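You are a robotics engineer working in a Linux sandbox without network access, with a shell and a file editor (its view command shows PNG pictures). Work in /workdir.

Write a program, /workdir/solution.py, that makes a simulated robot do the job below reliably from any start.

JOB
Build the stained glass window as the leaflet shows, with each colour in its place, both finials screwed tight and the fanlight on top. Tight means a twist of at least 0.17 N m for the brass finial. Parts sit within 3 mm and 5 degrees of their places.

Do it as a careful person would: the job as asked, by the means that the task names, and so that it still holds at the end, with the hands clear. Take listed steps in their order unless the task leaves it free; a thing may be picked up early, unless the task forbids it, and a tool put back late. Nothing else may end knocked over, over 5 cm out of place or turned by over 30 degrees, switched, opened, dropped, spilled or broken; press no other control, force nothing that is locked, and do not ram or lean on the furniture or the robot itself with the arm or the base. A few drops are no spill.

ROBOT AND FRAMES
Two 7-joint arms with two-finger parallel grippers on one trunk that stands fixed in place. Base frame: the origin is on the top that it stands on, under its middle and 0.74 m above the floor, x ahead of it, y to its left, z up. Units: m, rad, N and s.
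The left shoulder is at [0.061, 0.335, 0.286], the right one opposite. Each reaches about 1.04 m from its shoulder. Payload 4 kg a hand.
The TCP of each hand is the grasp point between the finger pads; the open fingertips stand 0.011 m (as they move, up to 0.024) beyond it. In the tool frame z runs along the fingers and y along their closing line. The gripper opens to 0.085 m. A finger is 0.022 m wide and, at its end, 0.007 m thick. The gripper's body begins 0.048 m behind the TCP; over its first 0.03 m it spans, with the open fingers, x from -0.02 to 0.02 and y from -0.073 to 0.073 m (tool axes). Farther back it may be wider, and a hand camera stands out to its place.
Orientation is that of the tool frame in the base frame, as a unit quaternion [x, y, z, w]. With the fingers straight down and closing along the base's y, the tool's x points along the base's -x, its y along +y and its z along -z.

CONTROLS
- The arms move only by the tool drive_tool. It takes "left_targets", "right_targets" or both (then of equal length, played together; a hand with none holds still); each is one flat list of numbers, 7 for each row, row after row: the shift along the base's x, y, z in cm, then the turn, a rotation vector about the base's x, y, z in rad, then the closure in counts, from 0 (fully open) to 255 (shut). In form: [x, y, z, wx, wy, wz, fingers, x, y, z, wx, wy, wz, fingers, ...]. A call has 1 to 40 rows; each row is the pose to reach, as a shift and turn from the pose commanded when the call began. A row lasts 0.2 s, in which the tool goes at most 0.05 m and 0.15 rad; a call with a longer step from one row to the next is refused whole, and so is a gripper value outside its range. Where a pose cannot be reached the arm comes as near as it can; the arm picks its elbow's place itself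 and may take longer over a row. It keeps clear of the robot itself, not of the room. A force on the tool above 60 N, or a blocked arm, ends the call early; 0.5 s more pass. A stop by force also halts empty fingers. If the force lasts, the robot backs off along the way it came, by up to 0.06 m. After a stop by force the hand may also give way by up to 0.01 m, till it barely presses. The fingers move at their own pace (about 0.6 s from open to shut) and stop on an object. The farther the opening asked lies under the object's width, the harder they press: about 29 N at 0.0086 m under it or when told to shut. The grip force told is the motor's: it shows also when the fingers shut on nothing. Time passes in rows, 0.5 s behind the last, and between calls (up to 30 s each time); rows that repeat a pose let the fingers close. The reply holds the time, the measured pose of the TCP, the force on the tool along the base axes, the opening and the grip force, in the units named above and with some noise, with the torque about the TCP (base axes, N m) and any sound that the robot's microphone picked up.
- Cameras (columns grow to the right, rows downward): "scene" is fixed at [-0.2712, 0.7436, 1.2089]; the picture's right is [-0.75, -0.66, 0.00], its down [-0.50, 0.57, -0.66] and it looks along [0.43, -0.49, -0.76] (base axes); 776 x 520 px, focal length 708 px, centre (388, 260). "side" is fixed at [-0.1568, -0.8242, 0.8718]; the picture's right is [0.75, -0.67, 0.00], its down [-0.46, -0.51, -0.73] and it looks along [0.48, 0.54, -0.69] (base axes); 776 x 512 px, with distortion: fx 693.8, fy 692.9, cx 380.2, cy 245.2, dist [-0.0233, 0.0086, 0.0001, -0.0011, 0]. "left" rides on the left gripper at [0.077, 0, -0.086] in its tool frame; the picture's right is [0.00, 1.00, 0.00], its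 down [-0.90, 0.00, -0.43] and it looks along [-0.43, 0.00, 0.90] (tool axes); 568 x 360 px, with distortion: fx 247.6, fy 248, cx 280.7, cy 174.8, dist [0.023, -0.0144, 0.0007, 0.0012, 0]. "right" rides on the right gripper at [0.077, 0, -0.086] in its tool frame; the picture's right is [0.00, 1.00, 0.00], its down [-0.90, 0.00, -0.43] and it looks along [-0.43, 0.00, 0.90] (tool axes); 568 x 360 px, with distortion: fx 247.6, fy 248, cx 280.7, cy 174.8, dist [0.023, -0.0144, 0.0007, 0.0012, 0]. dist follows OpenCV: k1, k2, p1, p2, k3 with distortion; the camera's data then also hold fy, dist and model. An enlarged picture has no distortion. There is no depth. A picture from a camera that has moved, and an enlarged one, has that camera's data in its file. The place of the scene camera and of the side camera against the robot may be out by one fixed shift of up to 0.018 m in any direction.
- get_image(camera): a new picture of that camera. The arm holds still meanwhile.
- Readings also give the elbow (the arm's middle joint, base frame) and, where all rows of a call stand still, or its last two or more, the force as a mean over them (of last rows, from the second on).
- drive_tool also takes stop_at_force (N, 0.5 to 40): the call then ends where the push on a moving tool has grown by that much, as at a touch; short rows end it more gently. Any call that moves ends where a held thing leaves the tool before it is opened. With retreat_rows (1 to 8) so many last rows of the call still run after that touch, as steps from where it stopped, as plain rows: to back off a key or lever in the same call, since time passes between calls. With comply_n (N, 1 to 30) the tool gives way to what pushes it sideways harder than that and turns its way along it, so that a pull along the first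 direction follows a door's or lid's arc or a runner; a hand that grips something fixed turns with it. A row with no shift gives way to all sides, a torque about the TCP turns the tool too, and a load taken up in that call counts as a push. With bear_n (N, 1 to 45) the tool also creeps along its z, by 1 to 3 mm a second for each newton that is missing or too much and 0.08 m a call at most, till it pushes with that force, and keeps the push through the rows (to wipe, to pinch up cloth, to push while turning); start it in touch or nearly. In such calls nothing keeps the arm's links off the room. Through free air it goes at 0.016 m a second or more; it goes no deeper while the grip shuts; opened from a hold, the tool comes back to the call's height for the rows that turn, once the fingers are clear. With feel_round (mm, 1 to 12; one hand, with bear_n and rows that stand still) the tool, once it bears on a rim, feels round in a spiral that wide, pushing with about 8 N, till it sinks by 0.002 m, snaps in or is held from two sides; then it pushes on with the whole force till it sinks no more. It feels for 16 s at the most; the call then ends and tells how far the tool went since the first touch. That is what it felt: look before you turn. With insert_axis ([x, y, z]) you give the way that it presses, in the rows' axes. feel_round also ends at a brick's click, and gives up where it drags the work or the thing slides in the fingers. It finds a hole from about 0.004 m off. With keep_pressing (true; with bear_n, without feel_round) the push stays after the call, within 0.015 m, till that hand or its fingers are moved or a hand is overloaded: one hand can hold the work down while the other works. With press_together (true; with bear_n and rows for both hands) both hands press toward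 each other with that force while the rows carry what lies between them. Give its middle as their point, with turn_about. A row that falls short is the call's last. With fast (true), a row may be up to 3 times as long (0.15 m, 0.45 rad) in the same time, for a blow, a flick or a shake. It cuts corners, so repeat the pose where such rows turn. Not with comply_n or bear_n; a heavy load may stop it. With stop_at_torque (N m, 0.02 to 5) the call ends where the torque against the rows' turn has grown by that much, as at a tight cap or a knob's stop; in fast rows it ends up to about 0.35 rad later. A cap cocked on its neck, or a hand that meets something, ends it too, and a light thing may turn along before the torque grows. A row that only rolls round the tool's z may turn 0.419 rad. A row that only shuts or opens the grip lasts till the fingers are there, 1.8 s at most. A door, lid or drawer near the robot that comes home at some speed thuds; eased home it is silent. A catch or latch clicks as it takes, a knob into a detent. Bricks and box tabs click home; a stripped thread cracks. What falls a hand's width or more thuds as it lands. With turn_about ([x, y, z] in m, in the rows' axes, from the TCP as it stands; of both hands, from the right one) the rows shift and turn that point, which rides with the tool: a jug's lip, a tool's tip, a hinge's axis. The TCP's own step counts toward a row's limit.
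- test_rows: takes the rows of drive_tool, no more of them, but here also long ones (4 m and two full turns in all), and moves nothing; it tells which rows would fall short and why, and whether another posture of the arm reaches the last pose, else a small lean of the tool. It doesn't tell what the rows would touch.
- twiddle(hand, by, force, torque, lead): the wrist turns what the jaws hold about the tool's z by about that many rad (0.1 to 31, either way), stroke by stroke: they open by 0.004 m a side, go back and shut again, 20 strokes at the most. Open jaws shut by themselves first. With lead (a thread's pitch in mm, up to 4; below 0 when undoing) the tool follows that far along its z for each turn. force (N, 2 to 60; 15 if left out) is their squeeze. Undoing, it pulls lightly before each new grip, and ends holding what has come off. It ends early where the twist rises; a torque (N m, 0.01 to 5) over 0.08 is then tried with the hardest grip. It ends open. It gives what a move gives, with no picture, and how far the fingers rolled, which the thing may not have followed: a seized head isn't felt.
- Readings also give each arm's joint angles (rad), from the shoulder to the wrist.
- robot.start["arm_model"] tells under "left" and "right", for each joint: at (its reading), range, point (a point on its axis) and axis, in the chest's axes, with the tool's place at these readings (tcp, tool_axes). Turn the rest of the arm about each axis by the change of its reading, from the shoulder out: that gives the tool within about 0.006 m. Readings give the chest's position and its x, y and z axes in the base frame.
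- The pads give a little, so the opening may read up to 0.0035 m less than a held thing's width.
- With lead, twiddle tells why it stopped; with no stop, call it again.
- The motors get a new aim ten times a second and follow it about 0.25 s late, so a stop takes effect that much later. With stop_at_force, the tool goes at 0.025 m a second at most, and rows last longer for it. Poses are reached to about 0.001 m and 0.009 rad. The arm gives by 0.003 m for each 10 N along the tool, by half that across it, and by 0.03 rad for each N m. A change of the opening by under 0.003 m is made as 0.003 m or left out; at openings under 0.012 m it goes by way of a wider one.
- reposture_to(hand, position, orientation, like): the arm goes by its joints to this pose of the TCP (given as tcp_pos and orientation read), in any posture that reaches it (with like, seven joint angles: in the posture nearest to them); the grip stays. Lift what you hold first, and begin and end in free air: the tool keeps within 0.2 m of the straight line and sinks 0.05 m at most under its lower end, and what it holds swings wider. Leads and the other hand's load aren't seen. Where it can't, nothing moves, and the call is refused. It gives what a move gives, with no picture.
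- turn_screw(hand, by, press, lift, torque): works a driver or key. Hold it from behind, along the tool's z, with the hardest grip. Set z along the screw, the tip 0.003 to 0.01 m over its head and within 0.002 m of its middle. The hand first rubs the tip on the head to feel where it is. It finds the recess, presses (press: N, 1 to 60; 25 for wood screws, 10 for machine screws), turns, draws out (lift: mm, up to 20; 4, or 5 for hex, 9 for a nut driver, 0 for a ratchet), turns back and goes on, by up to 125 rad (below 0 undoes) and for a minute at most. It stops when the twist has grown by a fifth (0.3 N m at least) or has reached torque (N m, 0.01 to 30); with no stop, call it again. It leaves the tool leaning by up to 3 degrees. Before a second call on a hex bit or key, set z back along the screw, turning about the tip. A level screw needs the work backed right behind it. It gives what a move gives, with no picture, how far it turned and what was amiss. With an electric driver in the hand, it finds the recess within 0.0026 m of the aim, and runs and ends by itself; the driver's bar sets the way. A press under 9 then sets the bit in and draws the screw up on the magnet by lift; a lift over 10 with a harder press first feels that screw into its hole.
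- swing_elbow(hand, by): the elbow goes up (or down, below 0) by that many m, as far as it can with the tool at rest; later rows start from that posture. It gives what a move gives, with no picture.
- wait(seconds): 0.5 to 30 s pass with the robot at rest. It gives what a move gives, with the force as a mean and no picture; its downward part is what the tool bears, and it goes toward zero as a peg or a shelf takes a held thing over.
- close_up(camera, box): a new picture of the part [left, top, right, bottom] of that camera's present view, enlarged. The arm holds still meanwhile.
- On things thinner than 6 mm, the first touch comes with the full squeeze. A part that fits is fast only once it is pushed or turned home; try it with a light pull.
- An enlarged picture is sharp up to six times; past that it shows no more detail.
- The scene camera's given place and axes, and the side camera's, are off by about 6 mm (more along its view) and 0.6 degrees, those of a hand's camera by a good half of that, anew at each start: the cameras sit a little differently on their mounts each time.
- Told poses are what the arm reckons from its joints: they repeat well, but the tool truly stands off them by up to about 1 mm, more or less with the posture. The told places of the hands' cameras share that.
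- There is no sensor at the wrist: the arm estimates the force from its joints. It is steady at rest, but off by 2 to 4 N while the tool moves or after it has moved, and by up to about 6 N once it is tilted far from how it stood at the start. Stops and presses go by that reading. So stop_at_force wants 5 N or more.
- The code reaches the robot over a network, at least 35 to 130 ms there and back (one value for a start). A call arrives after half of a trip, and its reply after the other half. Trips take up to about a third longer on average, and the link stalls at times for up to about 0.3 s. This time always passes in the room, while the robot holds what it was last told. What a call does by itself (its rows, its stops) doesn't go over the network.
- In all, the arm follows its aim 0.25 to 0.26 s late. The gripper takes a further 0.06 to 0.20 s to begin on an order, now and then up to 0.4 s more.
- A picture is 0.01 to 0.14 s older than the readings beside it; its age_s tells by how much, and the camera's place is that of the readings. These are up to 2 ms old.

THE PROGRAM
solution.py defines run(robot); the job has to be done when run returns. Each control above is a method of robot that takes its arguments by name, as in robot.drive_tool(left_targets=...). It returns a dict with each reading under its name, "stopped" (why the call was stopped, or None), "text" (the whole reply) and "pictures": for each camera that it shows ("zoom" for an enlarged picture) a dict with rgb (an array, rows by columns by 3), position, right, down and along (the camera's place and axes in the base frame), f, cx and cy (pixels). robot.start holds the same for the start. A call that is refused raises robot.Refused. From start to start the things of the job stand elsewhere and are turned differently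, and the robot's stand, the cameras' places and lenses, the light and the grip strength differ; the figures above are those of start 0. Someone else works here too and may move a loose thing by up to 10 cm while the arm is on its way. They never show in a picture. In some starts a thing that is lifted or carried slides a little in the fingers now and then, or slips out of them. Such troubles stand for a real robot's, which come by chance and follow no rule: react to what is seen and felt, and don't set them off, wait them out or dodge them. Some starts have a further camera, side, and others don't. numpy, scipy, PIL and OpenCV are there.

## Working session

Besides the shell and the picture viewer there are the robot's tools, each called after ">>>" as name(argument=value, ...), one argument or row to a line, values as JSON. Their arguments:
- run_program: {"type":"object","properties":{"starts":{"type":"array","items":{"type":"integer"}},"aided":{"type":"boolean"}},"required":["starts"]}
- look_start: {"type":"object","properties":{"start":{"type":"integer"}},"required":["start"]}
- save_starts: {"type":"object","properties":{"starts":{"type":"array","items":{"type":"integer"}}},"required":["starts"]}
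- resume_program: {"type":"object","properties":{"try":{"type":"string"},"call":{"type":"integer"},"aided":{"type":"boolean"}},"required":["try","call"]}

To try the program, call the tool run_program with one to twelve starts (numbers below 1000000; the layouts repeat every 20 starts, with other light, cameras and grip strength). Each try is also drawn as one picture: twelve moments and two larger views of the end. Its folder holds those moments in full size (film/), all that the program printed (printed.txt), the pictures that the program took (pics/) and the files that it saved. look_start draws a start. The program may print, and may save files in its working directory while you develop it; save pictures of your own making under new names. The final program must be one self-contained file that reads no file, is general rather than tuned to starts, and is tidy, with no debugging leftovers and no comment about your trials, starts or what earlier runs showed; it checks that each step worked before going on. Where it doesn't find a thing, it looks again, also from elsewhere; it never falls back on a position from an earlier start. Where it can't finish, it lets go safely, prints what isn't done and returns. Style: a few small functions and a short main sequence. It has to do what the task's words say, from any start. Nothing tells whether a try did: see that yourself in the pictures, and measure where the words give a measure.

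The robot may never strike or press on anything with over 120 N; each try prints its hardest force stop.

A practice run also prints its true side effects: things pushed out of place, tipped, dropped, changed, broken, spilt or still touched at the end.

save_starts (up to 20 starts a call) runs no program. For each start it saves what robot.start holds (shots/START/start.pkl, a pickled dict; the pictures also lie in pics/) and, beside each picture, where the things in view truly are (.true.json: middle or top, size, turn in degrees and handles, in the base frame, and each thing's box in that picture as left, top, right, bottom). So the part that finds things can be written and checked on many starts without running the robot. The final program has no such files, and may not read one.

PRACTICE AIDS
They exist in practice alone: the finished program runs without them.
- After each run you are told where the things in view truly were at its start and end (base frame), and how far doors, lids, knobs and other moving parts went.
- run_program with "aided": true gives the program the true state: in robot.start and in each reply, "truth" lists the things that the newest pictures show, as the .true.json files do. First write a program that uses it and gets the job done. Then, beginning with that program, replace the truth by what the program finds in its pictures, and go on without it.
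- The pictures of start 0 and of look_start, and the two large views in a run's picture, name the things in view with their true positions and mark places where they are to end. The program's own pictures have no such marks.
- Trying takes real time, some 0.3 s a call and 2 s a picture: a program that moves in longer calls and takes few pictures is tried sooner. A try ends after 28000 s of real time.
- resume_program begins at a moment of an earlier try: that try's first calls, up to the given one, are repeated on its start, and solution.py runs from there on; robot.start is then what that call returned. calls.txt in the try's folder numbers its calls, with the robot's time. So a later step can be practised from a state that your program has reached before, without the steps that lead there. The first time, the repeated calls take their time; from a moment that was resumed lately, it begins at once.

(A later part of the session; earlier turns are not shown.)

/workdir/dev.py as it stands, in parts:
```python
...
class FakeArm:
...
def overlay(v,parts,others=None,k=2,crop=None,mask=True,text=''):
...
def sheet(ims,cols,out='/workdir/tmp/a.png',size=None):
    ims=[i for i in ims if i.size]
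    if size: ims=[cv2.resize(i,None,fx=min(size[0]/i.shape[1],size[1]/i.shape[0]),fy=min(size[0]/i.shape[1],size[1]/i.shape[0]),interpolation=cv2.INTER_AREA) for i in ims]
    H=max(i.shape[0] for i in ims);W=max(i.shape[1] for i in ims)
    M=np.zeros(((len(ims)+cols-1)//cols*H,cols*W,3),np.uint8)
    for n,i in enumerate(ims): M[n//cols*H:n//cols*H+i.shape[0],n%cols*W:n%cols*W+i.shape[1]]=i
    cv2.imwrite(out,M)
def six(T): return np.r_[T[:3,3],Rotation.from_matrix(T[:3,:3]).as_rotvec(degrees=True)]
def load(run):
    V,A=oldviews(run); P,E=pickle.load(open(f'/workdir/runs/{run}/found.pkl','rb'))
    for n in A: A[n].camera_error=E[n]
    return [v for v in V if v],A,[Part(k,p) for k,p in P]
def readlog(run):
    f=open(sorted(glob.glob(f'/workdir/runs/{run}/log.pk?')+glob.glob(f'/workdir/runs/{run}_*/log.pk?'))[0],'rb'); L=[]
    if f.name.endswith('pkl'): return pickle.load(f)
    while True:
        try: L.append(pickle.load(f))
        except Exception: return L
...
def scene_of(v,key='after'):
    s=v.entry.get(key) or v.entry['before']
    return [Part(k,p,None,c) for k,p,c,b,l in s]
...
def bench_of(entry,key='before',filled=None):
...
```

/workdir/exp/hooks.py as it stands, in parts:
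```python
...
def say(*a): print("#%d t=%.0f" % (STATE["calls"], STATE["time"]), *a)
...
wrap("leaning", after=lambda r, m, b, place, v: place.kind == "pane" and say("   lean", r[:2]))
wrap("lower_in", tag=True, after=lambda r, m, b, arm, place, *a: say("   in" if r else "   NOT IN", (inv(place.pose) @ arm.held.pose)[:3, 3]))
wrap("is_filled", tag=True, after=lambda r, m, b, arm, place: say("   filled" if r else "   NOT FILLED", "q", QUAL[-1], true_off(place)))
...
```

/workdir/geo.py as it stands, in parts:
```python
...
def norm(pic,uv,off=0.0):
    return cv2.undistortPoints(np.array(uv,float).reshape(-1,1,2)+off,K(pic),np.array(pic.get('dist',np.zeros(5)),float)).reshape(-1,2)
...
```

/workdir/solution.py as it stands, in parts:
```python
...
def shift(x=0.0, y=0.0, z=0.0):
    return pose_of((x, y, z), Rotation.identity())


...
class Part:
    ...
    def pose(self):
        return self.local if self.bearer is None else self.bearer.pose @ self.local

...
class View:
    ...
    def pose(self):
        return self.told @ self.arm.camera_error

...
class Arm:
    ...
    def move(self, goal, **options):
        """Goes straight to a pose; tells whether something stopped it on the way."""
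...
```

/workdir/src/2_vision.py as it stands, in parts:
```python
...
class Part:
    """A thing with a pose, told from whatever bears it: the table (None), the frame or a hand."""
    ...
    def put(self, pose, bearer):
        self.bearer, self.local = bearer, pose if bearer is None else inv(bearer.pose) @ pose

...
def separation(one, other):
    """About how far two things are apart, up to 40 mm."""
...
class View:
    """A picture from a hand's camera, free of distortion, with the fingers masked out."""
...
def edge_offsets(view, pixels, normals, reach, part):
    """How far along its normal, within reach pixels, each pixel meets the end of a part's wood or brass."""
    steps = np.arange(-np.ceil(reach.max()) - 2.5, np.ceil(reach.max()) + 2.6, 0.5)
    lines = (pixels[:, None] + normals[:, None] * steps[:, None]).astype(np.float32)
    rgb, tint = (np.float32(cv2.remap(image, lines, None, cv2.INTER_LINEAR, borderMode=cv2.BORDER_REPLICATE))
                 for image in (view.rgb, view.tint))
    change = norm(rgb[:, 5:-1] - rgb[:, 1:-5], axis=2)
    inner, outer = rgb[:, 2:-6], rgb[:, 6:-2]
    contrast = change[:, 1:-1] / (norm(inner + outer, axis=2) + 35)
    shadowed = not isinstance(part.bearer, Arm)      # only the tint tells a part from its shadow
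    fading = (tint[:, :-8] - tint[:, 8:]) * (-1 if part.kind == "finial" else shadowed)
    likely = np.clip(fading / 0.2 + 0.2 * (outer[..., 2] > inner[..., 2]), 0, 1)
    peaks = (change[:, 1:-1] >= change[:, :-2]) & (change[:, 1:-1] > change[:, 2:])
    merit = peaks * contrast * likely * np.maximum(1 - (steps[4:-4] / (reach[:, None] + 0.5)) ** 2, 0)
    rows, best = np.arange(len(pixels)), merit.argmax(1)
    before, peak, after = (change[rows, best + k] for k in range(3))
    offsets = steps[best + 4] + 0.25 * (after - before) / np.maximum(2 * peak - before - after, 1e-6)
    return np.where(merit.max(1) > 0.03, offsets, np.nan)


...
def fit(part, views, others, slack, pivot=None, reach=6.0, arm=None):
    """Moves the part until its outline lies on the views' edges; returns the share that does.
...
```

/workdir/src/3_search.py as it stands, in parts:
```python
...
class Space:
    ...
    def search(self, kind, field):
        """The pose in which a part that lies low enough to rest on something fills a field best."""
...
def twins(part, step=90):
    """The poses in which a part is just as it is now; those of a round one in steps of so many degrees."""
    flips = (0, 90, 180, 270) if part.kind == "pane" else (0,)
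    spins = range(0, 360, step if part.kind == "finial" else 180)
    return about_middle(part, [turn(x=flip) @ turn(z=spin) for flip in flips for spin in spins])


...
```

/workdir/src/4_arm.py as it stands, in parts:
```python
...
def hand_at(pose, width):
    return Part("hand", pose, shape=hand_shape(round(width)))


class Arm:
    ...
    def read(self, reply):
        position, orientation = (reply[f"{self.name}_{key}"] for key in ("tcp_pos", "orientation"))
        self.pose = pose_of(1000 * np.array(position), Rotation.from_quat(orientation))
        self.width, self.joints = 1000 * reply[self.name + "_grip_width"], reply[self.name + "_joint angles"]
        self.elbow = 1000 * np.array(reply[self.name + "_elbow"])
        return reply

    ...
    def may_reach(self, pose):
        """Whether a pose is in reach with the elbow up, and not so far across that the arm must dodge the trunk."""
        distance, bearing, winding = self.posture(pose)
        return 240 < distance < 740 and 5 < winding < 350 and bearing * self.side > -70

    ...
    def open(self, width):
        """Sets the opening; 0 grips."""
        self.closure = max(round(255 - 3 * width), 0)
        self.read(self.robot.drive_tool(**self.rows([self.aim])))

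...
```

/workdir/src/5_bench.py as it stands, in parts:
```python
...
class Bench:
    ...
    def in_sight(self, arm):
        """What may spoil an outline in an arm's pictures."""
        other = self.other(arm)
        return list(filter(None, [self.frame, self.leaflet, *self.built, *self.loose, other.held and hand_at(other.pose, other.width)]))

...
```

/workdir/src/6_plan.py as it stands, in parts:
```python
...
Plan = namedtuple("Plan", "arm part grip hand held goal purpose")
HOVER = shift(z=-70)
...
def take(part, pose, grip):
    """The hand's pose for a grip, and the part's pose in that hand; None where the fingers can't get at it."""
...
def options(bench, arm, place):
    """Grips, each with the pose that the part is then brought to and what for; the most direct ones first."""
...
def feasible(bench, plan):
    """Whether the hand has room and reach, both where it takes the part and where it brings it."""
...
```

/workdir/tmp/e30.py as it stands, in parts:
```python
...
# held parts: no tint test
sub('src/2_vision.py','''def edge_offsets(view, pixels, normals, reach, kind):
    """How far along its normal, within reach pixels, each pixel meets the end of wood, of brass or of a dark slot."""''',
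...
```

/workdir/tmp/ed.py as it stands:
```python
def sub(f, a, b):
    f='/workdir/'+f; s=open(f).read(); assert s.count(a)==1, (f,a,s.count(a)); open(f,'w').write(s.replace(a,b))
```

```bash
cd /workdir && ls shots; python3 - <<'E'
import pickle,glob
for d in sorted(glob.glob('/workdir/shots/*'),key=lambda d:int(d.split('/')[-1])):
    s=pickle.load(open(d+'/start.pkl','rb')); print(d.split('/')[-1],s['left_tcp_pos'],s['right_tcp_pos'],round(s['pictures']['left']['f'],2))
E
```

```text
0
1
10
11
12
13
14
15
16
17
18
19
2
3
4
5
6
7
8
9
0 [0.5366, 0.0851, 0.306] [0.308, -0.7236, 0.264] 247.6
1 [0.4598, 0.0068, 0.3649] [0.46, -0.4017, 0.3641] 247.6
2 [0.5378, 0.0776, 0.3122] [0.379, -0.2605, 0.3465] 247.6
3 [0.4593, 0.0213, 0.3645] [0.5229, -0.4934, 0.2881] 247.6
4 [0.459, 0.03, 0.3644] [0.5381, -0.407, 0.2942] 247.6
5 [0.4566, 0.0515, 0.3643] [0.4543, -0.2987, 0.3228] 247.6
6 [0.541, 0.0521, 0.2983] [0.3858, -0.2519, 0.3588] 247.6
7 [0.4583, -0.0374, 0.3652] [0.4793, -0.439, 0.3248] 247.6
8 [0.4533, 0.0794, 0.3074] [0.5299, -0.4812, 0.2873] 247.6
9 [0.5435, 0.0061, 0.2894] [0.5049, -0.4498, 0.2736] 247.6
10 [0.4563, 0.0556, 0.3648] [0.4268, -0.338, 0.2957] 247.6
11 [0.3691, 0.0736, 0.3563] [0.4027, -0.3653, 0.2998] 247.6
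12 [0.54, 0.0641, 0.31] [0.397, -0.3714, 0.3364] 247.6
13 [0.4599, 0.0005, 0.3643] [0.4377, -0.3226, 0.3169] 247.6
14 [0.4561, 0.0597, 0.3651] [0.5077, -0.3961, 0.257] 247.6
15 [0.5406, 0.0546, 0.303] [0.3707, -0.2718, 0.3554] 247.6
16 [0.452, 0.0817, 0.3415] [0.4473, -0.3088, 0.2758] 247.6
17 [0.4588, 0.0398, 0.3653] [0.4572, -0.3583, 0.2929] 247.6
18 [0.4525, 0.081, 0.3542] [0.4563, -0.2966, 0.2706] 247.6
19 [0.4566, 0.0536, 0.3643] [0.3925, -0.3764, 0.35] 247.6
```

```bash
cd /workdir && python3 - <<'E'
import pickle,glob
sig={}
for d in glob.glob('/workdir/shots/*'):
    s=pickle.load(open(d+'/start.pkl','rb')); sig[int(d.split('/')[-1])]=s['left_tcp_pos']+s['right_tcp_pos']
open('/workdir/exp/mix.py','w').write('SIG = '+repr(sig)+'''
LIMIT, MODE, DROPS = 9, {}, Counter()
_run = run
def run(robot):
    here = np.r_[robot.start["left_tcp_pos"], robot.start["right_tcp_pos"]]
    MODE.update(MODES.get(min(SIG, key=lambda k: norm(here - SIG[k])), {}))
    _run(robot)
_see = see_held
def see_held(bench, arm, view):
    kind = arm.held.kind
    DROPS[kind] += 1
    if DROPS[kind] in MODE.get("drop", {}).get(kind, ()):
        say("DROPPING", kind); print("dropped on purpose")
        arm.robot.drive_tool(**{arm.name + "_targets": [0, 0, 0, 0, 0, 0, 150] * 2})
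        arm.open(0); arm.move(shift(z=5) @ arm.aim)
    return _see(bench, arm, view)
_advance = advance
def advance(bench, place):
    fallen = any(p.kind == "pane" and p.pose[2, 2] < 0.9 for p in bench.loose)
    if place.kind in MODE.get("skip", ()) and (place.kind != "pane" or len(bench.built) >= 3 + MODE.get("panes", 0) and not fallen):
        bench.open_places[:] = [p for p in bench.open_places if p.kind != place.kind]
        return
    _advance(bench, place)
''')
E
cat > mk <<'E'
#!/bin/bash
# mk 'MODES dict'
cd /workdir; (cat src/*.py exp/hooks.py exp/mix.py; echo "MODES = ${1:-dict()}") > solution.py; python3 -m py_compile solution.py
E
./mk '{k: dict(drop=dict(bar=[2], pane=[1], rail=[1], fanlight=[1]), skip=["pane", "finial"], panes=2) for k in (2, 4, 6, 8)} | {5: dict(skip=["pane"])}'; tail -1 solution.py
```

```text
MODES = {k: dict(drop=dict(bar=[2], pane=[1], rail=[1], fanlight=[1]), skip=["pane", "finial"], panes=2) for k in (2, 4, 6, 8)} | {5: dict(skip=["pane"])}
```

>>> run_program(
  starts=[7,5,2,4,6,8],
)

```text
start 7: the program ran to its end; ended at 1466 s after 977 calls; force stops 0; side effects: none; picture: runs/023_start7/film.png
truly, at the start (base frame, m): orosi window frame middle [0.28, 0.02, 0.103], turned -90.0 degrees; grooved bar middle [0.29, 0.37, 0.102], turned -90.0 degrees; grooved bar middle [0.29, 0.31, 0.102], turned -90.0 degrees; grooved bar middle [0.29, 0.25, 0.102], turned -90.0 degrees; red pane middle [0.316, -0.423, 0.033], turned -90.0 degrees; blue pane middle [0.317, -0.503, 0.033], turned -90.0 degrees; blue pane middle [0.392, -0.502, 0.033], turned -90.0 degrees; red pane middle [0.391, -0.342, 0.033], turned -90.0 degrees; yellow pane middle [0.241, -0.343, 0.033], turned -90.0 degrees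; green pane middle [0.166, -0.424, 0.033], turned -90.0 degrees; green pane middle [0.241, -0.423, 0.033], turned -90.0 degrees; yellow pane middle [0.391, -0.422, 0.033], turned -90.0 degrees; blue pane middle [0.316, -0.343, 0.033], turned -90.0 degrees; red pane middle [0.165, -0.344, 0.033], turned -90.0 degrees; red pane middle [0.242, -0.503, 0.033], turned -90.0 degrees; blue pane middle [0.167, -0.504, 0.033], turned -90.0 degrees
truly, at the end (base frame, m): orosi window frame middle [0.28, 0.02, 0.103], turned -90.0 degrees; grooved bar middle [0.28, 0.02, 0.099], turned -90.0 degrees; grooved bar middle [0.28, 0.081, 0.099], turned -90.0 degrees; grooved bar middle [0.281, -0.041, 0.099], turned -90.0 degrees; red pane middle [0.28, -0.011, 0.155], turned -89.0 degrees; blue pane middle [0.28, 0.05, 0.055], turned -89.0 degrees; blue pane middle [0.28, -0.01, 0.055], turned -90.0 degrees; red pane middle [0.279, 0.111, 0.055], turned -90.0 degrees; yellow pane middle [0.279, 0.112, 0.105], turned -89.0 degrees; green pane middle [0.28, 0.05, 0.105], turned -90.0 degrees; green pane middle [0.28, -0.01, 0.105], turned -90.0 degrees; yellow pane middle [0.281, -0.072, 0.105], turned -89.0 degrees; blue pane middle [0.281, -0.072, 0.155], turned -89.0 degrees; red pane middle [0.279, 0.05, 0.155], turned -90.0 degrees; red pane middle [0.281, -0.072, 0.055], turned -90.0 degrees; blue pane middle [0.28, 0.111, 0.155], turned -90.0 degrees

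start 5: the program ran to its end; ended at 868 s after 432 calls; force stops 0; side effects: none; picture: runs/023_start5/film.png
truly, at the start (base frame, m): orosi window frame middle [0.38, 0.02, 0.103], turned -90.0 degrees; grooved bar middle [0.39, 0.37, 0.102], turned -90.0 degrees; grooved bar middle [0.39, 0.31, 0.102], turned -90.0 degrees; grooved bar middle [0.39, 0.25, 0.102], turned -90.0 degrees; red pane middle [0.405, -0.42, 0.033], turned -90.0 degrees; blue pane middle [0.405, -0.5, 0.033], turned -90.0 degrees; blue pane middle [0.48, -0.5, 0.033], turned -90.0 degrees; red pane middle [0.48, -0.34, 0.033], turned -90.0 degrees; yellow pane middle [0.33, -0.34, 0.033], turned -90.0 degrees; green pane middle [0.255, -0.42, 0.033], turned -90.0 degrees; green pane middle [0.33, -0.42, 0.033], turned -90.0 degrees; yellow pane middle [0.48, -0.42, 0.033], turned -90.0 degrees; blue pane middle [0.405, -0.34, 0.033], turned -90.0 degrees; red pane middle [0.255, -0.34, 0.033], turned -90.0 degrees; red pane middle [0.33, -0.5, 0.033], turned -90.0 degrees; blue pane middle [0.254, -0.5, 0.033], turned -90.0 degrees
truly, at the end (base frame, m): orosi window frame middle [0.379, 0.02, 0.103], turned -90.0 degrees; grooved bar middle [0.379, 0.081, 0.099], turned -90.0 degrees; grooved bar middle [0.379, 0.02, 0.099], turned -90.0 degrees; grooved bar middle [0.379, -0.041, 0.099], turned -90.0 degrees; red pane middle [0.405, -0.42, 0.033], turned -90.0 degrees; blue pane middle [0.405, -0.5, 0.033], turned -90.0 degrees; blue pane middle [0.48, -0.5, 0.033], turned -90.0 degrees; red pane middle [0.48, -0.34, 0.033], turned -90.0 degrees; yellow pane middle [0.33, -0.34, 0.033], turned -90.0 degrees; green pane middle [0.255, -0.42, 0.033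], turned -90.0 degrees; green pane middle [0.33, -0.42, 0.033], turned -90.0 degrees; yellow pane middle [0.48, -0.42, 0.033], turned -90.0 degrees; blue pane middle [0.405, -0.34, 0.033], turned -90.0 degrees; red pane middle [0.255, -0.34, 0.033], turned -90.0 degrees; red pane middle [0.33, -0.5, 0.033], turned -90.0 degrees; blue pane middle [0.254, -0.5, 0.033], turned -90.0 degrees

start 2: the program ran to its end; ended at 1806 s after 1424 calls; force stops 0; side effects: or finial1 on the floor; or fan is still touched; picture: runs/023_start2/film.png
truly, at the start (base frame, m): orosi window frame middle [0.393, 0.028, 0.103], turned -93.0 degrees; grooved bar middle [0.39, 0.37, 0.102], turned -90.0 degrees; grooved bar middle [0.39, 0.31, 0.102], turned -90.0 degrees; grooved bar middle [0.39, 0.25, 0.102], turned -90.0 degrees; red pane middle [0.405, -0.42, 0.033], turned -90.0 degrees; blue pane middle [0.405, -0.5, 0.033], turned -90.0 degrees; blue pane middle [0.48, -0.5, 0.033], turned -90.0 degrees; red pane middle [0.48, -0.34, 0.033], turned -90.0 degrees; yellow pane middle [0.33, -0.34, 0.033], turned -90.0 degrees; green pane middle [0.255, -0.42, 0.033], turned -90.0 degrees; green pane middle [0.33, -0.42, 0.033], turned -90.0 degrees; yellow pane middle [0.48, -0.42, 0.033], turned -90.0 degrees; blue pane middle [0.405, -0.34, 0.033], turned -90.0 degrees; red pane middle [0.255, -0.34, 0.033], turned -90.0 degrees; red pane middle [0.33, -0.5, 0.033], turned -90.0 degrees; blue pane middle [0.255, -0.5, 0.033], turned -90.0 degrees
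truly, at the end (base frame, m): orosi window frame middle [0.393, 0.028, 0.103], turned -93.0 degrees; grooved bar middle [0.39, -0.032, 0.1], turned -93.0 degrees; grooved bar middle [0.393, 0.029, 0.1], turned -93.0 degrees; grooved bar middle [0.396, 0.089, 0.1], turned 87.0 degrees; red pane middle [0.395, 0.058, 0.155], turned 87.0 degrees; blue pane middle [0.395, 0.059, 0.055], turned 87.0 degrees; blue pane middle [0.389, -0.063, 0.155], turned -93.0 degrees; red pane middle [0.397, 0.12, 0.055], turned -93.0 degrees; yellow pane middle [0.389, -0.063, 0.105], turned -93.0 degrees; green pane middle [0.394, 0.059, 0.105], turned -92.0 degrees; green pane middle [0.392, -0.002, 0.105], turned -93.0 degrees; yellow pane middle [0.398, 0.119, 0.105], turned -93.0 degrees; blue pane middle [0.405, -0.34, 0.033], turned -90.0 degrees; red pane middle [0.392, -0.002, 0.155], turned -93.0 degrees; red pane middle [0.388, -0.063, 0.055], turned -93.0 degrees; blue pane middle [0.391, -0.002, 0.055], turned -93.0 degrees

start 4: the program ran to its end; ended at 592 s after 433 calls; force stops 0; side effects: or bar0 is still touched; picture: runs/023_start4/film.png
truly, at the start (base frame, m): orosi window frame middle [0.391, 0.025, 0.103], turned -89.0 degrees; grooved bar middle [0.39, 0.37, 0.102], turned -90.0 degrees; grooved bar middle [0.39, 0.31, 0.102], turned -90.0 degrees; grooved bar middle [0.39, 0.25, 0.102], turned -90.0 degrees; red pane middle [0.405, -0.42, 0.033], turned -90.0 degrees; blue pane middle [0.405, -0.5, 0.033], turned -90.0 degrees; blue pane middle [0.48, -0.5, 0.033], turned -90.0 degrees; red pane middle [0.48, -0.34, 0.033], turned -90.0 degrees; yellow pane middle [0.33, -0.34, 0.033], turned -90.0 degrees; green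 pane middle [0.255, -0.42, 0.033], turned -90.0 degrees; green pane middle [0.33, -0.42, 0.033], turned -90.0 degrees; yellow pane middle [0.48, -0.42, 0.033], turned -90.0 degrees; blue pane middle [0.405, -0.34, 0.033], turned -90.0 degrees; red pane middle [0.255, -0.34, 0.033], turned -90.0 degrees; red pane middle [0.33, -0.5, 0.033], turned -90.0 degrees; blue pane middle [0.254, -0.5, 0.033], turned -90.0 degrees
truly, at the end (base frame, m): orosi window frame middle [0.391, 0.025, 0.103], turned -89.0 degrees; grooved bar middle [0.541, 0.07, 0.443], turned 0.0 degrees; grooved bar middle [0.391, 0.025, 0.1], turned -89.0 degrees; grooved bar middle [0.392, -0.036, 0.1], turned -89.0 degrees; red pane middle [0.405, -0.42, 0.033], turned -90.0 degrees; blue pane middle [0.405, -0.5, 0.033], turned -90.0 degrees; blue pane middle [0.48, -0.5, 0.033], turned -90.0 degrees; red pane middle [0.48, -0.34, 0.033], turned -90.0 degrees; yellow pane middle [0.33, -0.34, 0.033], turned -90.0 degrees; green pane middle [0.255, -0.42, 0.033], turned -90.0 degrees; green pane middle [0.33, -0.42, 0.033], turned -90.0 degrees; yellow pane middle [0.48, -0.42, 0.033], turned -90.0 degrees; blue pane middle [0.405, -0.34, 0.033], turned -90.0 degrees; red pane middle [0.255, -0.34, 0.033], turned -90.0 degrees; red pane middle [0.33, -0.5, 0.033], turned -90.0 degrees; blue pane middle [0.254, -0.5, 0.033], turned -90.0 degrees

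start 6: the program ran to its end; ended at 1462 s after 1156 calls; force stops 0; side effects: none; picture: runs/023_start6/film.png
truly, at the start (base frame, m): orosi window frame middle [0.38, 0.02, 0.103], turned -90.0 degrees; grooved bar middle [0.39, 0.37, 0.102], turned -90.0 degrees; grooved bar middle [0.39, 0.31, 0.102], turned -90.0 degrees; grooved bar middle [0.39, 0.25, 0.102], turned -90.0 degrees; red pane middle [0.405, -0.42, 0.033], turned -90.0 degrees; blue pane middle [0.405, -0.5, 0.033], turned -90.0 degrees; blue pane middle [0.48, -0.5, 0.033], turned -90.0 degrees; red pane middle [0.48, -0.34, 0.033], turned -90.0 degrees; yellow pane middle [0.33, -0.34, 0.033], turned -90.0 degrees; green pane middle [0.255, -0.42, 0.033], turned -90.0 degrees; green pane middle [0.33, -0.42, 0.033], turned -90.0 degrees; yellow pane middle [0.48, -0.42, 0.033], turned -90.0 degrees; blue pane middle [0.405, -0.34, 0.033], turned -90.0 degrees; red pane middle [0.255, -0.34, 0.033], turned -90.0 degrees; red pane middle [0.33, -0.5, 0.033], turned -90.0 degrees; blue pane middle [0.255, -0.5, 0.033], turned -90.0 degrees
truly, at the end (base frame, m): orosi window frame middle [0.38, 0.02, 0.103], turned -90.0 degrees; grooved bar middle [0.38, 0.02, 0.1], turned -90.0 degrees; grooved bar middle [0.38, 0.081, 0.1], turned -91.0 degrees; grooved bar middle [0.38, -0.041, 0.1], turned -90.0 degrees; red pane middle [0.302, 0.012, 0.003], turned -87.0 degrees; blue pane middle [0.38, -0.011, 0.055], turned -90.0 degrees; blue pane middle [0.38, 0.051, 0.055], turned -89.0 degrees; red pane middle [0.38, 0.112, 0.055], turned -90.0 degrees; yellow pane middle [0.38, -0.072, 0.105], turned -90.0 degrees; green pane middle [0.38, 0.05, 0.105],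 turned -90.0 degrees; green pane middle [0.38, -0.01, 0.105], turned -90.0 degrees; yellow pane middle [0.38, 0.111, 0.105], turned -90.0 degrees; blue pane middle [0.405, -0.34, 0.033], turned -90.0 degrees; red pane middle [0.38, -0.01, 0.155], turned -90.0 degrees; red pane middle [0.38, -0.072, 0.055], turned -89.0 degrees; blue pane middle [0.38, -0.071, 0.155], turned -90.0 degrees

start 8: the program ran to its end; ended at 1335 s after 1027 calls; force stops 0; side effects: or rail is still touched; picture: runs/023_start8/film.png
truly, at the start (base frame, m): orosi window frame middle [0.391, 0.026, 0.103], turned -91.0 degrees; grooved bar middle [0.39, 0.37, 0.102], turned -90.0 degrees; grooved bar middle [0.39, 0.31, 0.102], turned -90.0 degrees; grooved bar middle [0.39, 0.25, 0.102], turned -90.0 degrees; red pane middle [0.405, -0.42, 0.033], turned -90.0 degrees; blue pane middle [0.405, -0.5, 0.033], turned -90.0 degrees; blue pane middle [0.48, -0.5, 0.033], turned -90.0 degrees; red pane middle [0.48, -0.34, 0.033], turned -90.0 degrees; yellow pane middle [0.33, -0.34, 0.033], turned -90.0 degrees; green pane middle [0.255, -0.42, 0.033], turned -90.0 degrees; green pane middle [0.33, -0.42, 0.033], turned -90.0 degrees; yellow pane middle [0.48, -0.42, 0.033], turned -90.0 degrees; blue pane middle [0.405, -0.34, 0.033], turned -90.0 degrees; red pane middle [0.255, -0.34, 0.033], turned -90.0 degrees; red pane middle [0.33, -0.5, 0.033], turned -90.0 degrees; blue pane middle [0.254, -0.5, 0.033], turned -90.0 degrees
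truly, at the end (base frame, m): orosi window frame middle [0.403, 0.038, 0.103], turned -91.0 degrees; grooved bar middle [0.404, 0.099, 0.1], turned -91.0 degrees; grooved bar middle [0.403, 0.037, 0.1], turned -91.0 degrees; grooved bar middle [0.403, -0.024, 0.1], turned -91.0 degrees; red pane middle [0.404, -0.42, 0.033], turned -90.0 degrees; blue pane middle [0.404, -0.5, 0.033], turned -90.0 degrees; blue pane middle [0.403, 0.006, 0.055], turned -91.0 degrees; red pane middle [0.311, -0.069, 0.003], turned -84.0 degrees; yellow pane middle [0.329, -0.34, 0.033], turned -90.0 degrees; green pane middle [0.254, -0.42, 0.033], turned -90.0 degrees; green pane middle [0.329, -0.42, 0.033], turned -90.0 degrees; yellow pane middle [0.48, -0.42, 0.033], turned -90.0 degrees; blue pane middle [0.405, -0.34, 0.033], turned -90.0 degrees; red pane middle [0.254, -0.34, 0.033], turned -90.0 degrees; red pane middle [0.403, -0.054, 0.055], turned -91.0 degrees; blue pane middle [0.254, -0.5, 0.033], turned -90.0 degrees
```

```bash
cd /workdir; ./sm 023 1 | cut -c1-260
```

```text
023_start2 t=1806 s11 snd10.16 ba ! ! snd-0.09 ba ba:hand over snd-0.12 ba ! ! pa pa pa pa pa pa pa pa pa pa ! pa:hand over pa ! ! ra ! ! ! ! fa:hand over ! fa:hand over ! ! real 2155 MB 289 cpu 317
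      #149 t=227 DROPPING bar
   !! dropped on purpose
   !! the bar slipped out of the fingers
      #406 t=541 DROPPING pane
   !! dropped on purpose
      #407 t=543 drive_tool ['heard: thud']
   !! the red pane slipped out of the fingers
      #819 t=1066 ==== place red pane [ 30.25 130. ]
   !! no red pane is found within reach
      #971 t=1259 drive_tool ['heard: thud, thud']
   !! the rail slipped out of the fingers
      #1090 t=1400 drive_tool ['heard: thud']
   !! the fanlight slipped out of the fingers
      #1156 t=1472 ==== place fanlight [ 0. 194.]
   !! no fanlight is found within reach
      #1218 t=1548 ==== place fanlight [ 0. 194.]
   !! no fanlight is found within reach
   !! ENOUGH
023_start4 t=592 snd-0.18 ba ! ! snd0.24 ba ba:hand over ! ba:hand over ! ! ! ! ! ! ! ! real 937 MB 257 cpu 203
      #149 t=227 DROPPING bar
   !! dropped on purpose
   !! the bar slipped out of the fingers
      #278 t=388 ==== place bar [60.5 6. ]
   !! no bar is found within reach
      #409 t=576 ==== place bar [60.5 6. ]
   !! no bar is found within reach
      #413 t=580 REFUSED reposture_to it found no way there; nothing moved
   !! it found no way there; nothing moved
      #417 t=583 REFUSED reposture_to it found no way there; nothing moved
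   !! it found no way there; nothing moved
   !! ENOUGH
023_start5 t=860 s8 snd6.86 ba s4 snd2.94 ba1 s11 snd10.41 ba4 ra1 fi fi:set down fi:set down fi snd-0.91 fa5 BUILT real 1261 MB 250 cpu 139
023_start6 t=1462 s11 snd8.66 ba ! ! ! ! snd0.35 ba snd-0.02 ba ! ! pa pa pa pa pa pa pa pa pa pa ! ! ! ! ! ! real 1803 MB 264 cpu 330
      #149 t=231 DROPPING bar
   !! dropped on purpose
   !! the bar slipped out of the fingers
      #234 t=348 picked w=18.0 off plan [ 0. 0.44 -0.08]
   !! the left arm has no clear way
      #324 t=472 picked w=18.0 off plan [-0. -0.08 -0.3 ]
   !! the left arm has no clear way
      #487 t=681 DROPPING pane
   !! dropped on purpose
      #488 t=682 drive_tool ['heard: thud']
   !! the red pane slipped out of the fingers
      #906 t=1179 ==== place red pane [ 30.25 130. ]
   !! no red pane is found within reach
      #970 t=1250 ==== place red pane [ 30.25 130. ]
   !! no red pane is found within reach
   !! ENOUGH
023_start7 t=1457 snd-0.03 ba snd0.35 ba s12 snd10.92 ba pa pa pa pa pa pa pa pa1 pa pa pa:hand over pa ! pa s6 ra1 fi:set down fi3 fi:set down fi:set down fi snd-1.23 fa3 BUILT real 2041 MB 268 cpu 172
      #633 t=743 inspected blue pane q 0.54 moved [-0.6 0.1 1. ] turned 2 1 up [ 0.01 -0.09 1. ] pics 101 109
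   !! the blue pane is not where it was
023_start8 t=1335 snd-0.81 ba ! ! ! ! snd0.13 ba snd-0.11 ba ! ! pa pa ! ! ra:hand over ! ra:hand over ! ra:hand over ! ra:hand over ! ! real 1688 MB 263 cpu 304
      #148 t=228 DROPPING bar
   !! dropped on purpose
   !! the bar slipped out of the fingers
      #233 t=340 picked w=18.1 off plan [ 0. 0.82 -0.2 ]
   !! the left arm has no clear way
      #323 t=459 picked w=18.1 off plan [ 0. 0.2 -0.29]
   !! the left arm has no clear way
      #485 t=648 DROPPING pane
   !! dropped on purpose
      #486 t=649 drive_tool ['heard: thud']
   !! the red pane slipped out of the fingers
      #643 t=846 drive_tool ['heard: thud']
   !! the rail slipped out of the fingers
      #733 t=965 ==== place rail [ 0. 180.]
   !! no rail is found within reach
      #828 t=1088 ==== place rail [ 0. 180.]
   !! no rail is found within reach
   !! ENOUGH
```

```bash
cd /workdir && F="frame q\|changed by as much\|lean \|held q"; W=190 ./pr 023_start4 "$F" | sed -n '/#25[0-9]/,/#300/p' | head -22; echo;  W=190 ./pr 023_start6 "$F" | sed -n '/#21[0-9]/,/#24[0-9]/p' | head -14; echo; W=190 ./pr 023_start6 "$F" | sed -n '/#906/,/#971/p' | head -14
```

```text
#250 t=358    filled q 0.79 
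#250 t=358 ==== place bar [60.5  6. ]
#251 t=358     unreachable: left hand would fall short: row 33, 34, 35, 36, 37 (row 33: joint 7 at its end (1 is at the shoulder); short b
#263 t=368 inspected bar q 0.91 moved [-1.   0.8  2.7] turned 0 3 up [0.38 0.92 0.04]  pics 60 62
#264 t=368     unreachable: left hand would fall short: row 13, 14, 15, 16, 17, 18, 19, 20, 21, 22, 23, 24, 25, 26, 27, 28, 29, 30 (row 13
#265 t=368 pick left bar [234. 150.  16.] hand over approach [ 0.02  0.04 -1.  ] cam [0.38 0.92 0.04] goal [541. 135.  93.]
#273 t=378 picked w=18.0 off plan [ 3.31 -0.   -0.11]
#278 t=388 ==== place bar [60.5  6. ]
no bar is found within reach
#280 t=391 set down bar [198.76  63.37  12.12 -83.04 -55.8  -86.93]
#322 t=451     posture reposture_to left [-2.42 -0.71 -2.08  0.64 -0.97  2.02  1.56] [260.  134.  600.9] -> [-0.79  0.15  0.12  1.3  -0.02  1.69  0.9 ] [100.9 378.9 702. ] tcp moved [-225.9 
#351 t=480 sits in survey bar False 0.02
#351 t=480 survey: frame [391.57  24.86   1.16] leaflet [ 529.01 -403.93    0.18] 17 loose of 17 pic 80
#351 t=480      fanlight [497. 309.  51.] up [ 0. -0.  1.] 0.9 
#351 t=480      finial [268.  24.  13.] up [-0.75 -0.66 -0.11] 0.87 
#351 t=480      finial [319. 349.  17.] up [-0.33  0.84 -0.43] 0.77 
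#351 t=480      rail [382. 431.  26.] up [-0.    0.08  1.  ] 0.88 
#351 t=480      bar [236. 149.  15.] up [0.38 0.92 0.04] 0.9 
#351 t=480 ==== place bar [60.5  6. ]
#363 t=508 inspected bar q 0.8 moved [-0.3 -0.9  0.1] turned 1 1 up [0.38 0.92 0.05]  pics 81 83
#364 t=508     unreachable: left hand would fall short: row 28, 29, 30, 31, 32, 33, 34 (row 28: joint 7 at its end (1 is at the shoulder);
#376 t=523 inspected bar q 0.72 moved [-0.3  1.5 -1.6] turned 0 1 up [0.38 0.92 0.05]  pics 81 86

#216 t=302 sits in survey bar False 0.08
#216 t=302 survey: frame [380.14  19.76   0.12] leaflet [ 533.   -413.79   -0.76] 18 loose of 18 pic 54
#216 t=302      fanlight [495. 310.  52.] up [0.01 0.   1.  ] 0.96 
#216 t=302      finial [231. 353.  21.] up [-0.9  -0.43 -0.13] 0.98 
#216 t=302      finial [281.  71.  12.] up [ 0.75  0.66 -0.04] 0.77 
#216 t=302      rail [379. 429.  28.] up [-0.   -0.23  0.97] 0.85 
#216 t=302      bar [280.  20.  94.] up [-0.  0.  1.] 0.59 
#216 t=302 ==== place bar [0. 6.]
#227 t=340 inspected bar q 0.94 moved [ 0.3  0.  -0. ] turned 0 2 up [0. 0. 1.]  pics 55 57
#228 t=340 pick left bar [390. 310. 103.] build approach [-0.  0. -1.] cam [ 0.02 -1.   -0.  ] goal [380.  20.   7.]
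#234 t=348 picked w=18.0 off plan [ 0.    0.44 -0.08]
the left arm has no clear way
#238 t=357 set down bar [389.66 310.37   9.51   0.08   0.08   0.97]
#277 t=406     posture reposture_to left [-2.42 -0.71 -2.07  0.64 -0.97  2.02  1.56] [259.9 134.1 600. ] -> [-0.84  0.15  0.06  1.3  -0.01  1.69  0.89] [ 98.9 380.9 702.2] tcp moved [-225.7 

#906 t=1179    filled q 0.75 
#906 t=1179 ==== place red pane [ 30.25 130.  ]
no red pane is found within reach
#970 t=1250 survey: frame [380.36  19.83   0.21] leaflet [ 533.   -413.79   -0.76] 6 loose of 6 pic 199
#970 t=1250      fanlight [495. 310.  52.] up [ 0. -0.  1.] 0.93 
#970 t=1250      finial [231. 353.  20.] up [-0.9  -0.43 -0.09] 0.93 
#970 t=1250      rail [380. 429.  28.] up [ 0.   -0.21  0.98] 0.86 
#970 t=1250      finial [237. 121.  11.] up [0.73 0.68 0.02] 0.78 
#970 t=1250      red pane [303.  12.   1.] up [1.   0.06 0.02] 0.77 
#970 t=1250 ==== place red pane [ 30.25 130.  ]
no red pane is found within reach
#1032 t=1323     posture reposture_to right [-2.54 -0.8  -2.23  0.35 -1.01  2.05  1.33] [ 302.8 -144.1  575. ] -> [-0.78  0.15  0.13  1.3  -0.02  1.69  0.9 ] [ 101.  -378.2  701.8] tcp moved
#1032 t=1323 survey: frame [379.93  19.62   0.07] leaflet [ 533.   -413.79   -0.76] 6 loose of 6 pic 217
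#1032 t=1323      fanlight [495. 310.  52.] up [0. 0. 1.] 0.88 
```

```bash
cd /workdir && F="frame q\|changed by as much\|lean \|held q\|finial \["; W=190 ./pr 023_start8 "$F" | sed -n '/#70[0-9]/,/#74[0-9]/p' | head -16; echo;  W=190 ./pr 023_start2 "$F" | sed -n '/#115[0-9]/,/#1310/p' | head -30; cat > tmp/why.py <<'E'
# why.py RUN idx key kind [colour]: reasons why plans are rejected
import sys
from dev import *
run,i,key,kind=sys.argv[1:5]
L=readlog(run); e=L[int(i)]; b=bench_of(e,key)
for a in b.arms: a.pose=a.aim=a.rest
parts=[p for p in b.loose if p.kind==kind and (kind not in('pane','bar') or p.pose[2,2]<.9)]
place=[p for p in b.open_places if p.kind==kind][-1]; part=parts[0]; print(part,six(part.pose),part.bottom)
def w(arm,hs): return min((round(separation(h,t)),t.kind) for t in b.in_sight(arm)+b.fixtures if t is not part for h in hs)
for arm in b.arms:
  for stage in options(b,arm,place):
    for grip,goal,purpose in stage:
      for pose in twins(part):
        t=take(part,pose,grip)
        if not t: continue
        hand,held=t; last=goal@inv(held); plan=Plan(arm,part,grip,hand,held,goal,purpose)
        taking = [hand_at(hand @ shift(z=-back), grip.opening) for back in (0, 20, 45, 70)]
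        r=[arm.may_reach(p) for p in (hand,hand@HOVER,last)]
        if all(r): print(arm.name,purpose,hand[:3,2],hand[:3,0],w(arm,taking),round(taking[0].bottom,1),round(separation(taking[0],part),1),w(arm,[hand_at(last,66)]),feasible(b,plan))
E
./py tmp/why.py 023_start6 199 after pane | sort -u | head -30
```

```text
#709 t=917 sits in survey rail False 0.06
#709 t=917 survey: frame [390.69  26.56  -0.86] leaflet [ 529.88 -409.62   -1.01] 13 loose of 4 pic 160
#709 t=917      fanlight [495. 310.  52.] up [ 0. -0.  1.] 0.95 
#709 t=917      rail [268.  39.  11.] up [-0.99  0.13  0.  ] 0.87 
#709 t=917 ==== place rail [  0. 180.]
#714 t=946     posture swing_elbow left [ 0.7   0.74 -0.76  1.66  0.59  0.99  0.04] [279.  156.2 600. ] -> [ 0.91  0.64 -0.39  1.67  0.29  0.89  0.29] [217.2 138.2 625.9] tcp moved [0.  0.1 
#714 t=946     swing_elbow  ['left hand out of reach, approached as far as the arm can: row 1']
#721 t=949 inspected rail q 0.82 moved [ 0.7 -0.4  2.3] turned 0 0 up [-0.99  0.13 -0.  ]  pics 161 163
#722 t=949 pick left rail [269.  38.  13.] hand over approach [-0. -0. -1.] cam [-0.13 -0.99  0.  ] goal [541.  35. 189.]
#730 t=960 picked w=23.9 off plan [-0.76 -0.   -0.  ]
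#733 t=965 ==== place rail [  0. 180.]
no rail is found within reach
#735 t=968 set down rail [280.37  36.82  12.72  -5.8  -89.86  -6.05]
#804 t=1046     posture reposture_to right [-2.54 -0.8  -2.22  0.36 -1.02  2.05  1.33] [ 301.9 -143.9  575.8] -> [-0.8   0.15  0.11  1.3  -0.02  1.69  0.9 ] [ 100.  -378.9  702.3] tcp moved 
#804 t=1046 sits in survey rail False 0.1
#804 t=1046 survey: frame [398.26  33.57  -0.64] leaflet [ 528.77 -412.25    0.1 ] 13 loose of 4 pic 181

#1156 t=1472 sits in survey fanlight False 0.03
#1156 t=1472 survey: frame [393.06  29.02  -2.66] leaflet [ 529.01 -414.67    0.56] 3 loose of 1 pic 223
#1156 t=1472      fanlight [244.  36.   2.] up [-1.    0.04  0.01] 0.79 
#1156 t=1472 ==== place fanlight [  0. 194.]
no fanlight is found within reach
#1218 t=1548     posture reposture_to right [-2.54 -0.8  -2.22  0.35 -1.02  2.05  1.33] [ 304.  -143.9  574. ] -> [-0.83  0.15  0.06  1.3  -0.01  1.69  0.89] [  98. -380.  702.] tcp moved [-
#1218 t=1548 sits in survey fanlight False 0.15
#1218 t=1548 survey: frame [393.15  28.65  -2.71] leaflet [ 529.01 -414.67    0.56] 3 loose of 1 pic 241
#1218 t=1548      fanlight [244.  36.   2.] up [-1.    0.04  0.02] 0.79 
#1218 t=1548 ==== place fanlight [  0. 194.]
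no fanlight is found within reach
#1280 t=1615 sits in survey fanlight False 0.1
#1280 t=1615 survey: frame [392.65  28.87  -2.53] leaflet [ 529.01 -414.67    0.56] 3 loose of 1 pic 259
#1280 t=1615      fanlight [243.  36.   2.] up [-1.    0.04  0.  ] 0.76 
#1280 t=1615 ==== place fanlight [  0. 194.]
#1285 t=1629     posture swing_elbow left [ 0.66  0.7  -0.74  1.77  0.58  0.9  -0.04] [274.9 172.  610.9] -> [ 0.91  0.59 -0.33  1.78  0.24  0.8   0.26] [207.2 148.8 635.9] tcp moved [0.4 0.
#1285 t=1629     swing_elbow  ['left hand out of reach, approached as far as the arm can: row 1']
#1292 t=1632 inspected fanlight q 0.93 moved [1.1 0.  1.5] turned 1 1 up [-1.    0.05 -0.01]  pics 260 262
#1303 t=1638 inspected fanlight q 0.96 moved [-0.   0.  -0.2] turned 0 0 up [-1.    0.05 -0.  ]  pics 260 265
#1304 t=1638 pick left fanlight [244.  36.   3.] hand over approach [-0. -0. -1.] cam [-0.05 -1.    0.  ] goal [542.  70. 153.]
#1312 t=1650 picked w=70.9 off plan [-1.43  0.04  0.  ]
#1316 t=1658 ==== place fanlight [  0. 194.]
no fanlight is found within reach
#1318 t=1663 set down fanlight [288.67  33.79   3.2   -2.29 -89.98  -2.04]
#1388 t=1740 sits in survey fanlight False 0.04
#1388 t=1740 survey: frame [393.34  28.84  -2.67] leaflet [ 529.01 -414.67    0.56] 3 loose of 1 pic 283
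#1388 t=1740      fanlight [244.  34.   2.] up [-1.   -0.   -0.08] 0.55 
#1388 t=1740 ==== place fanlight [  0. 194.]
#1393 t=1774     posture swing_elbow left [ 0.64  0.67 -0.72  1.81  0.56  0.84 -0.06] [270.  182.2 619. ] -> [ 0.94  0.56 -0.26  1.82  0.18  0.74  0.28] [196.  154.9 643. ] tcp moved [0.3 0.
#1393 t=1774     swing_elbow  ['left hand out of reach, approached as far as the arm can: row 1']
red pane [277.62  10.19   0.2   -2.46  89.77   2.61] -2.9339699557714787
```

```bash
cd /workdir && cat > tmp/t31.py <<'E'
import sys,re
from dev import *
import dev
ims=[]
for run in sys.argv[1:]:
  L=readlog(run); txt=open(f'/workdir/runs/{run}/printed.txt').read()
  for i,e in enumerate(L):
    if e['tag']!='lower_in': continue
    ks=[n for n,s in enumerate(e['before']) if s[3]==e['hand']]
    if not ks or e['before'][ks[0]][0]!='fanlight': continue
    a=FakeArm(e['hand']); a.pose=e['pose']; a.width=e['width']; a.camera_error=e['error']; v=View(e['pic'],a); v.entry=e
    P=scene_of(v,'before'); fr=P[0]; B=[]
    for p,s in zip(P,e['before']):
        if s[3]=='frame': p.put(p.pose,fr)
    fit(fr,[v],P,(1.5,.3,.2,.02,.02,.2),reach=4)
    rail=[p for p in P if p.kind=='rail'][0]; m=rail.local
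    q=fit(rail,[v],[p for p in P if p.kind not in('pane','bar','frame')],(1,1,.1,.02,.02,.4),reach=3)
    out=re.search(r'(in|NOT IN) \[.*?\]',txt[txt.index(f'pic {i}\n'):])[0]
    print(run,i,round(q,2),six(inv(m)@rail.local)[[0,1,5]],out)
    ims.append(overlay(v,[rail],[p for p in P if p.kind not in('pane','bar','frame')],k=2.2,crop=rail))
sheet(ims[:4],4,size=(480,700))
E
./py tmp/t31.py 023_start5 023_start7 021_start5 021_start9 021_start0 021_start3 020_start1 020_start2 020_start8
```

```text
023_start5 70 0.61 [0.78 0.06 0.22] in [0.18 2.95 0.  ]
023_start7 159 0.49 [ 1.09  0.25 -0.02] in [ 0.86  0.76 -0.29]
021_start5 182 0.48 [0.88 0.42 0.02] NOT IN [-0.27 -0.03 39.2 ]
021_start5 183 0.48 [ 0.97  0.31 -0.04] NOT IN [-0.17  0.05 40.  ]
021_start5 184 0.48 [ 0.83  0.34 -0.04] in [ 0.87  0.64 -0.3 ]
021_start9 216 0.47 [0.36 0.11 0.15] in [ 1.32  1.15 -0.9 ]
021_start0 136 0.48 [ 0.34 -0.17  0.03] in [ 0.13  0.55 -0.5 ]
021_start3 142 0.49 [-0.74 -0.03  0.11] in [-0.39  0.18 -0.4 ]
020_start1 193 0.42 [0.62 0.15 0.07] in [ 1.21  0.64 -1.2 ]
020_start2 157 0.49 [0.57 0.03 0.26] in [-0.25  0.98 -0.24]
020_start8 229 0.48 [0.2  0.19 0.04] in [0.04 0.46 0.08]
```

View /workdir/tmp/a.png

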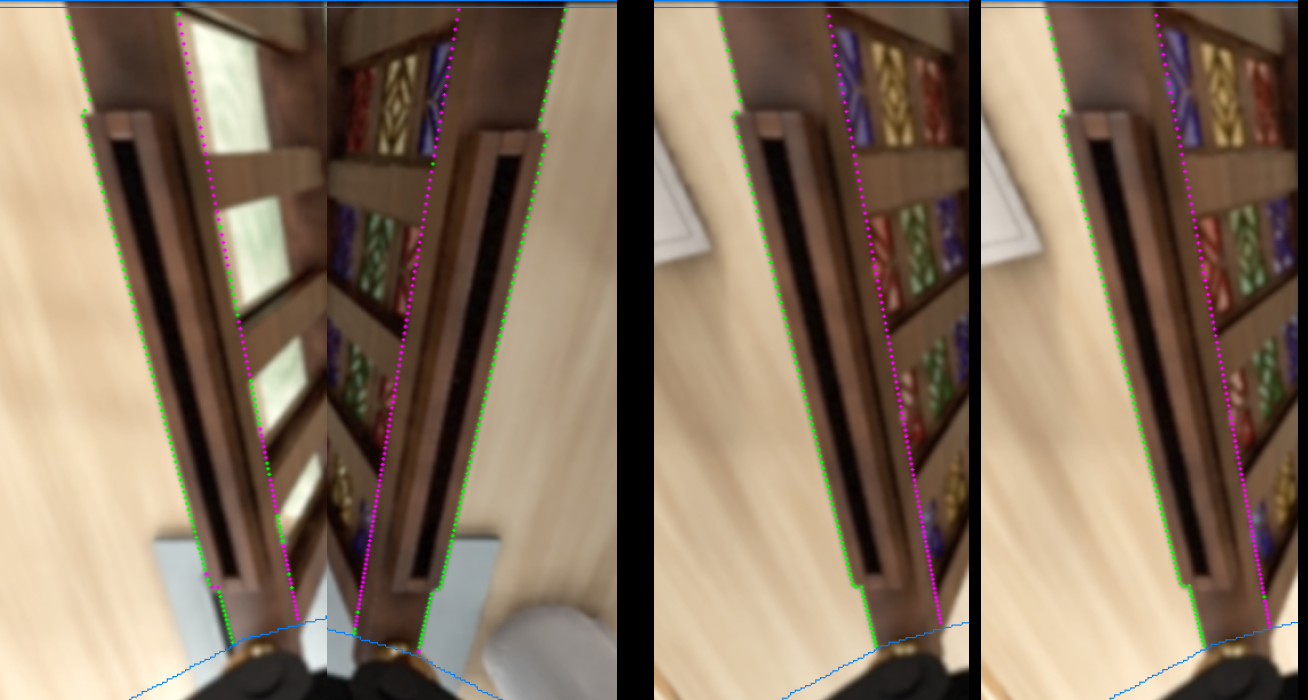

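```bash
cd /workdir && PYTHONPATH=tmp python3 - <<'E'
from ed import sub
sub('src/2_vision.py','shadowed = not isinstance(part.bearer, Arm) ','shadowed = part.kind != "slot" and not isinstance(part.bearer, Arm) ')
sub('tmp/t31.py',"rail=[p for p in P if p.kind=='rail'][0]; m=rail.local","rail=Part('slot',shift(z=180),fr); m=rail.local")
sub('tmp/t31.py',"q=fit(rail,[v],[p for p in P if p.kind not in('pane','bar','frame')],(1,1,.1,.02,.02,.4),reach=3)","q=fit(rail,[v],[P[ks[0]]],(1.5,2,.02,.02,.02,.5),reach=3)")
sub('tmp/t31.py',"overlay(v,[rail],[p for p in P if p.kind not in('pane','bar','frame')],k=2.2,crop=rail)","overlay(v,[rail],[],k=3.2,crop=rail)")
E
./py tmp/t31.py 023_start5 023_start7 021_start5 021_start9 021_start0 021_start3 020_start1 020_start2 020_start8
```

```text
023_start5 70 0.96 [1.16 1.7  0.32] in [0.18 2.95 0.  ]
023_start7 159 0.95 [ 0.72  0.8  -0.06] in [ 0.86  0.76 -0.29]
021_start5 182 0.95 [1.36 1.08 0.06] NOT IN [-0.27 -0.03 39.2 ]
021_start5 183 0.96 [ 1.42  1.55 -0.01] NOT IN [-0.17  0.05 40.  ]
021_start5 184 0.96 [ 1.27  1.28 -0.03] in [ 0.87  0.64 -0.3 ]
021_start9 216 0.94 [0.66 0.23 0.17] in [ 1.32  1.15 -0.9 ]
021_start0 136 0.96 [0.77 0.52 0.08] in [ 0.13  0.55 -0.5 ]
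021_start3 142 0.94 [-0.27  0.68  0.18] in [-0.39  0.18 -0.4 ]
020_start1 193 0.96 [1.08 0.94 0.13] in [ 1.21  0.64 -1.2 ]
020_start2 157 0.95 [0.87 0.82 0.32] in [-0.25  0.98 -0.24]
020_start8 229 0.96 [0.52 1.59 0.06] in [0.04 0.46 0.08]
```

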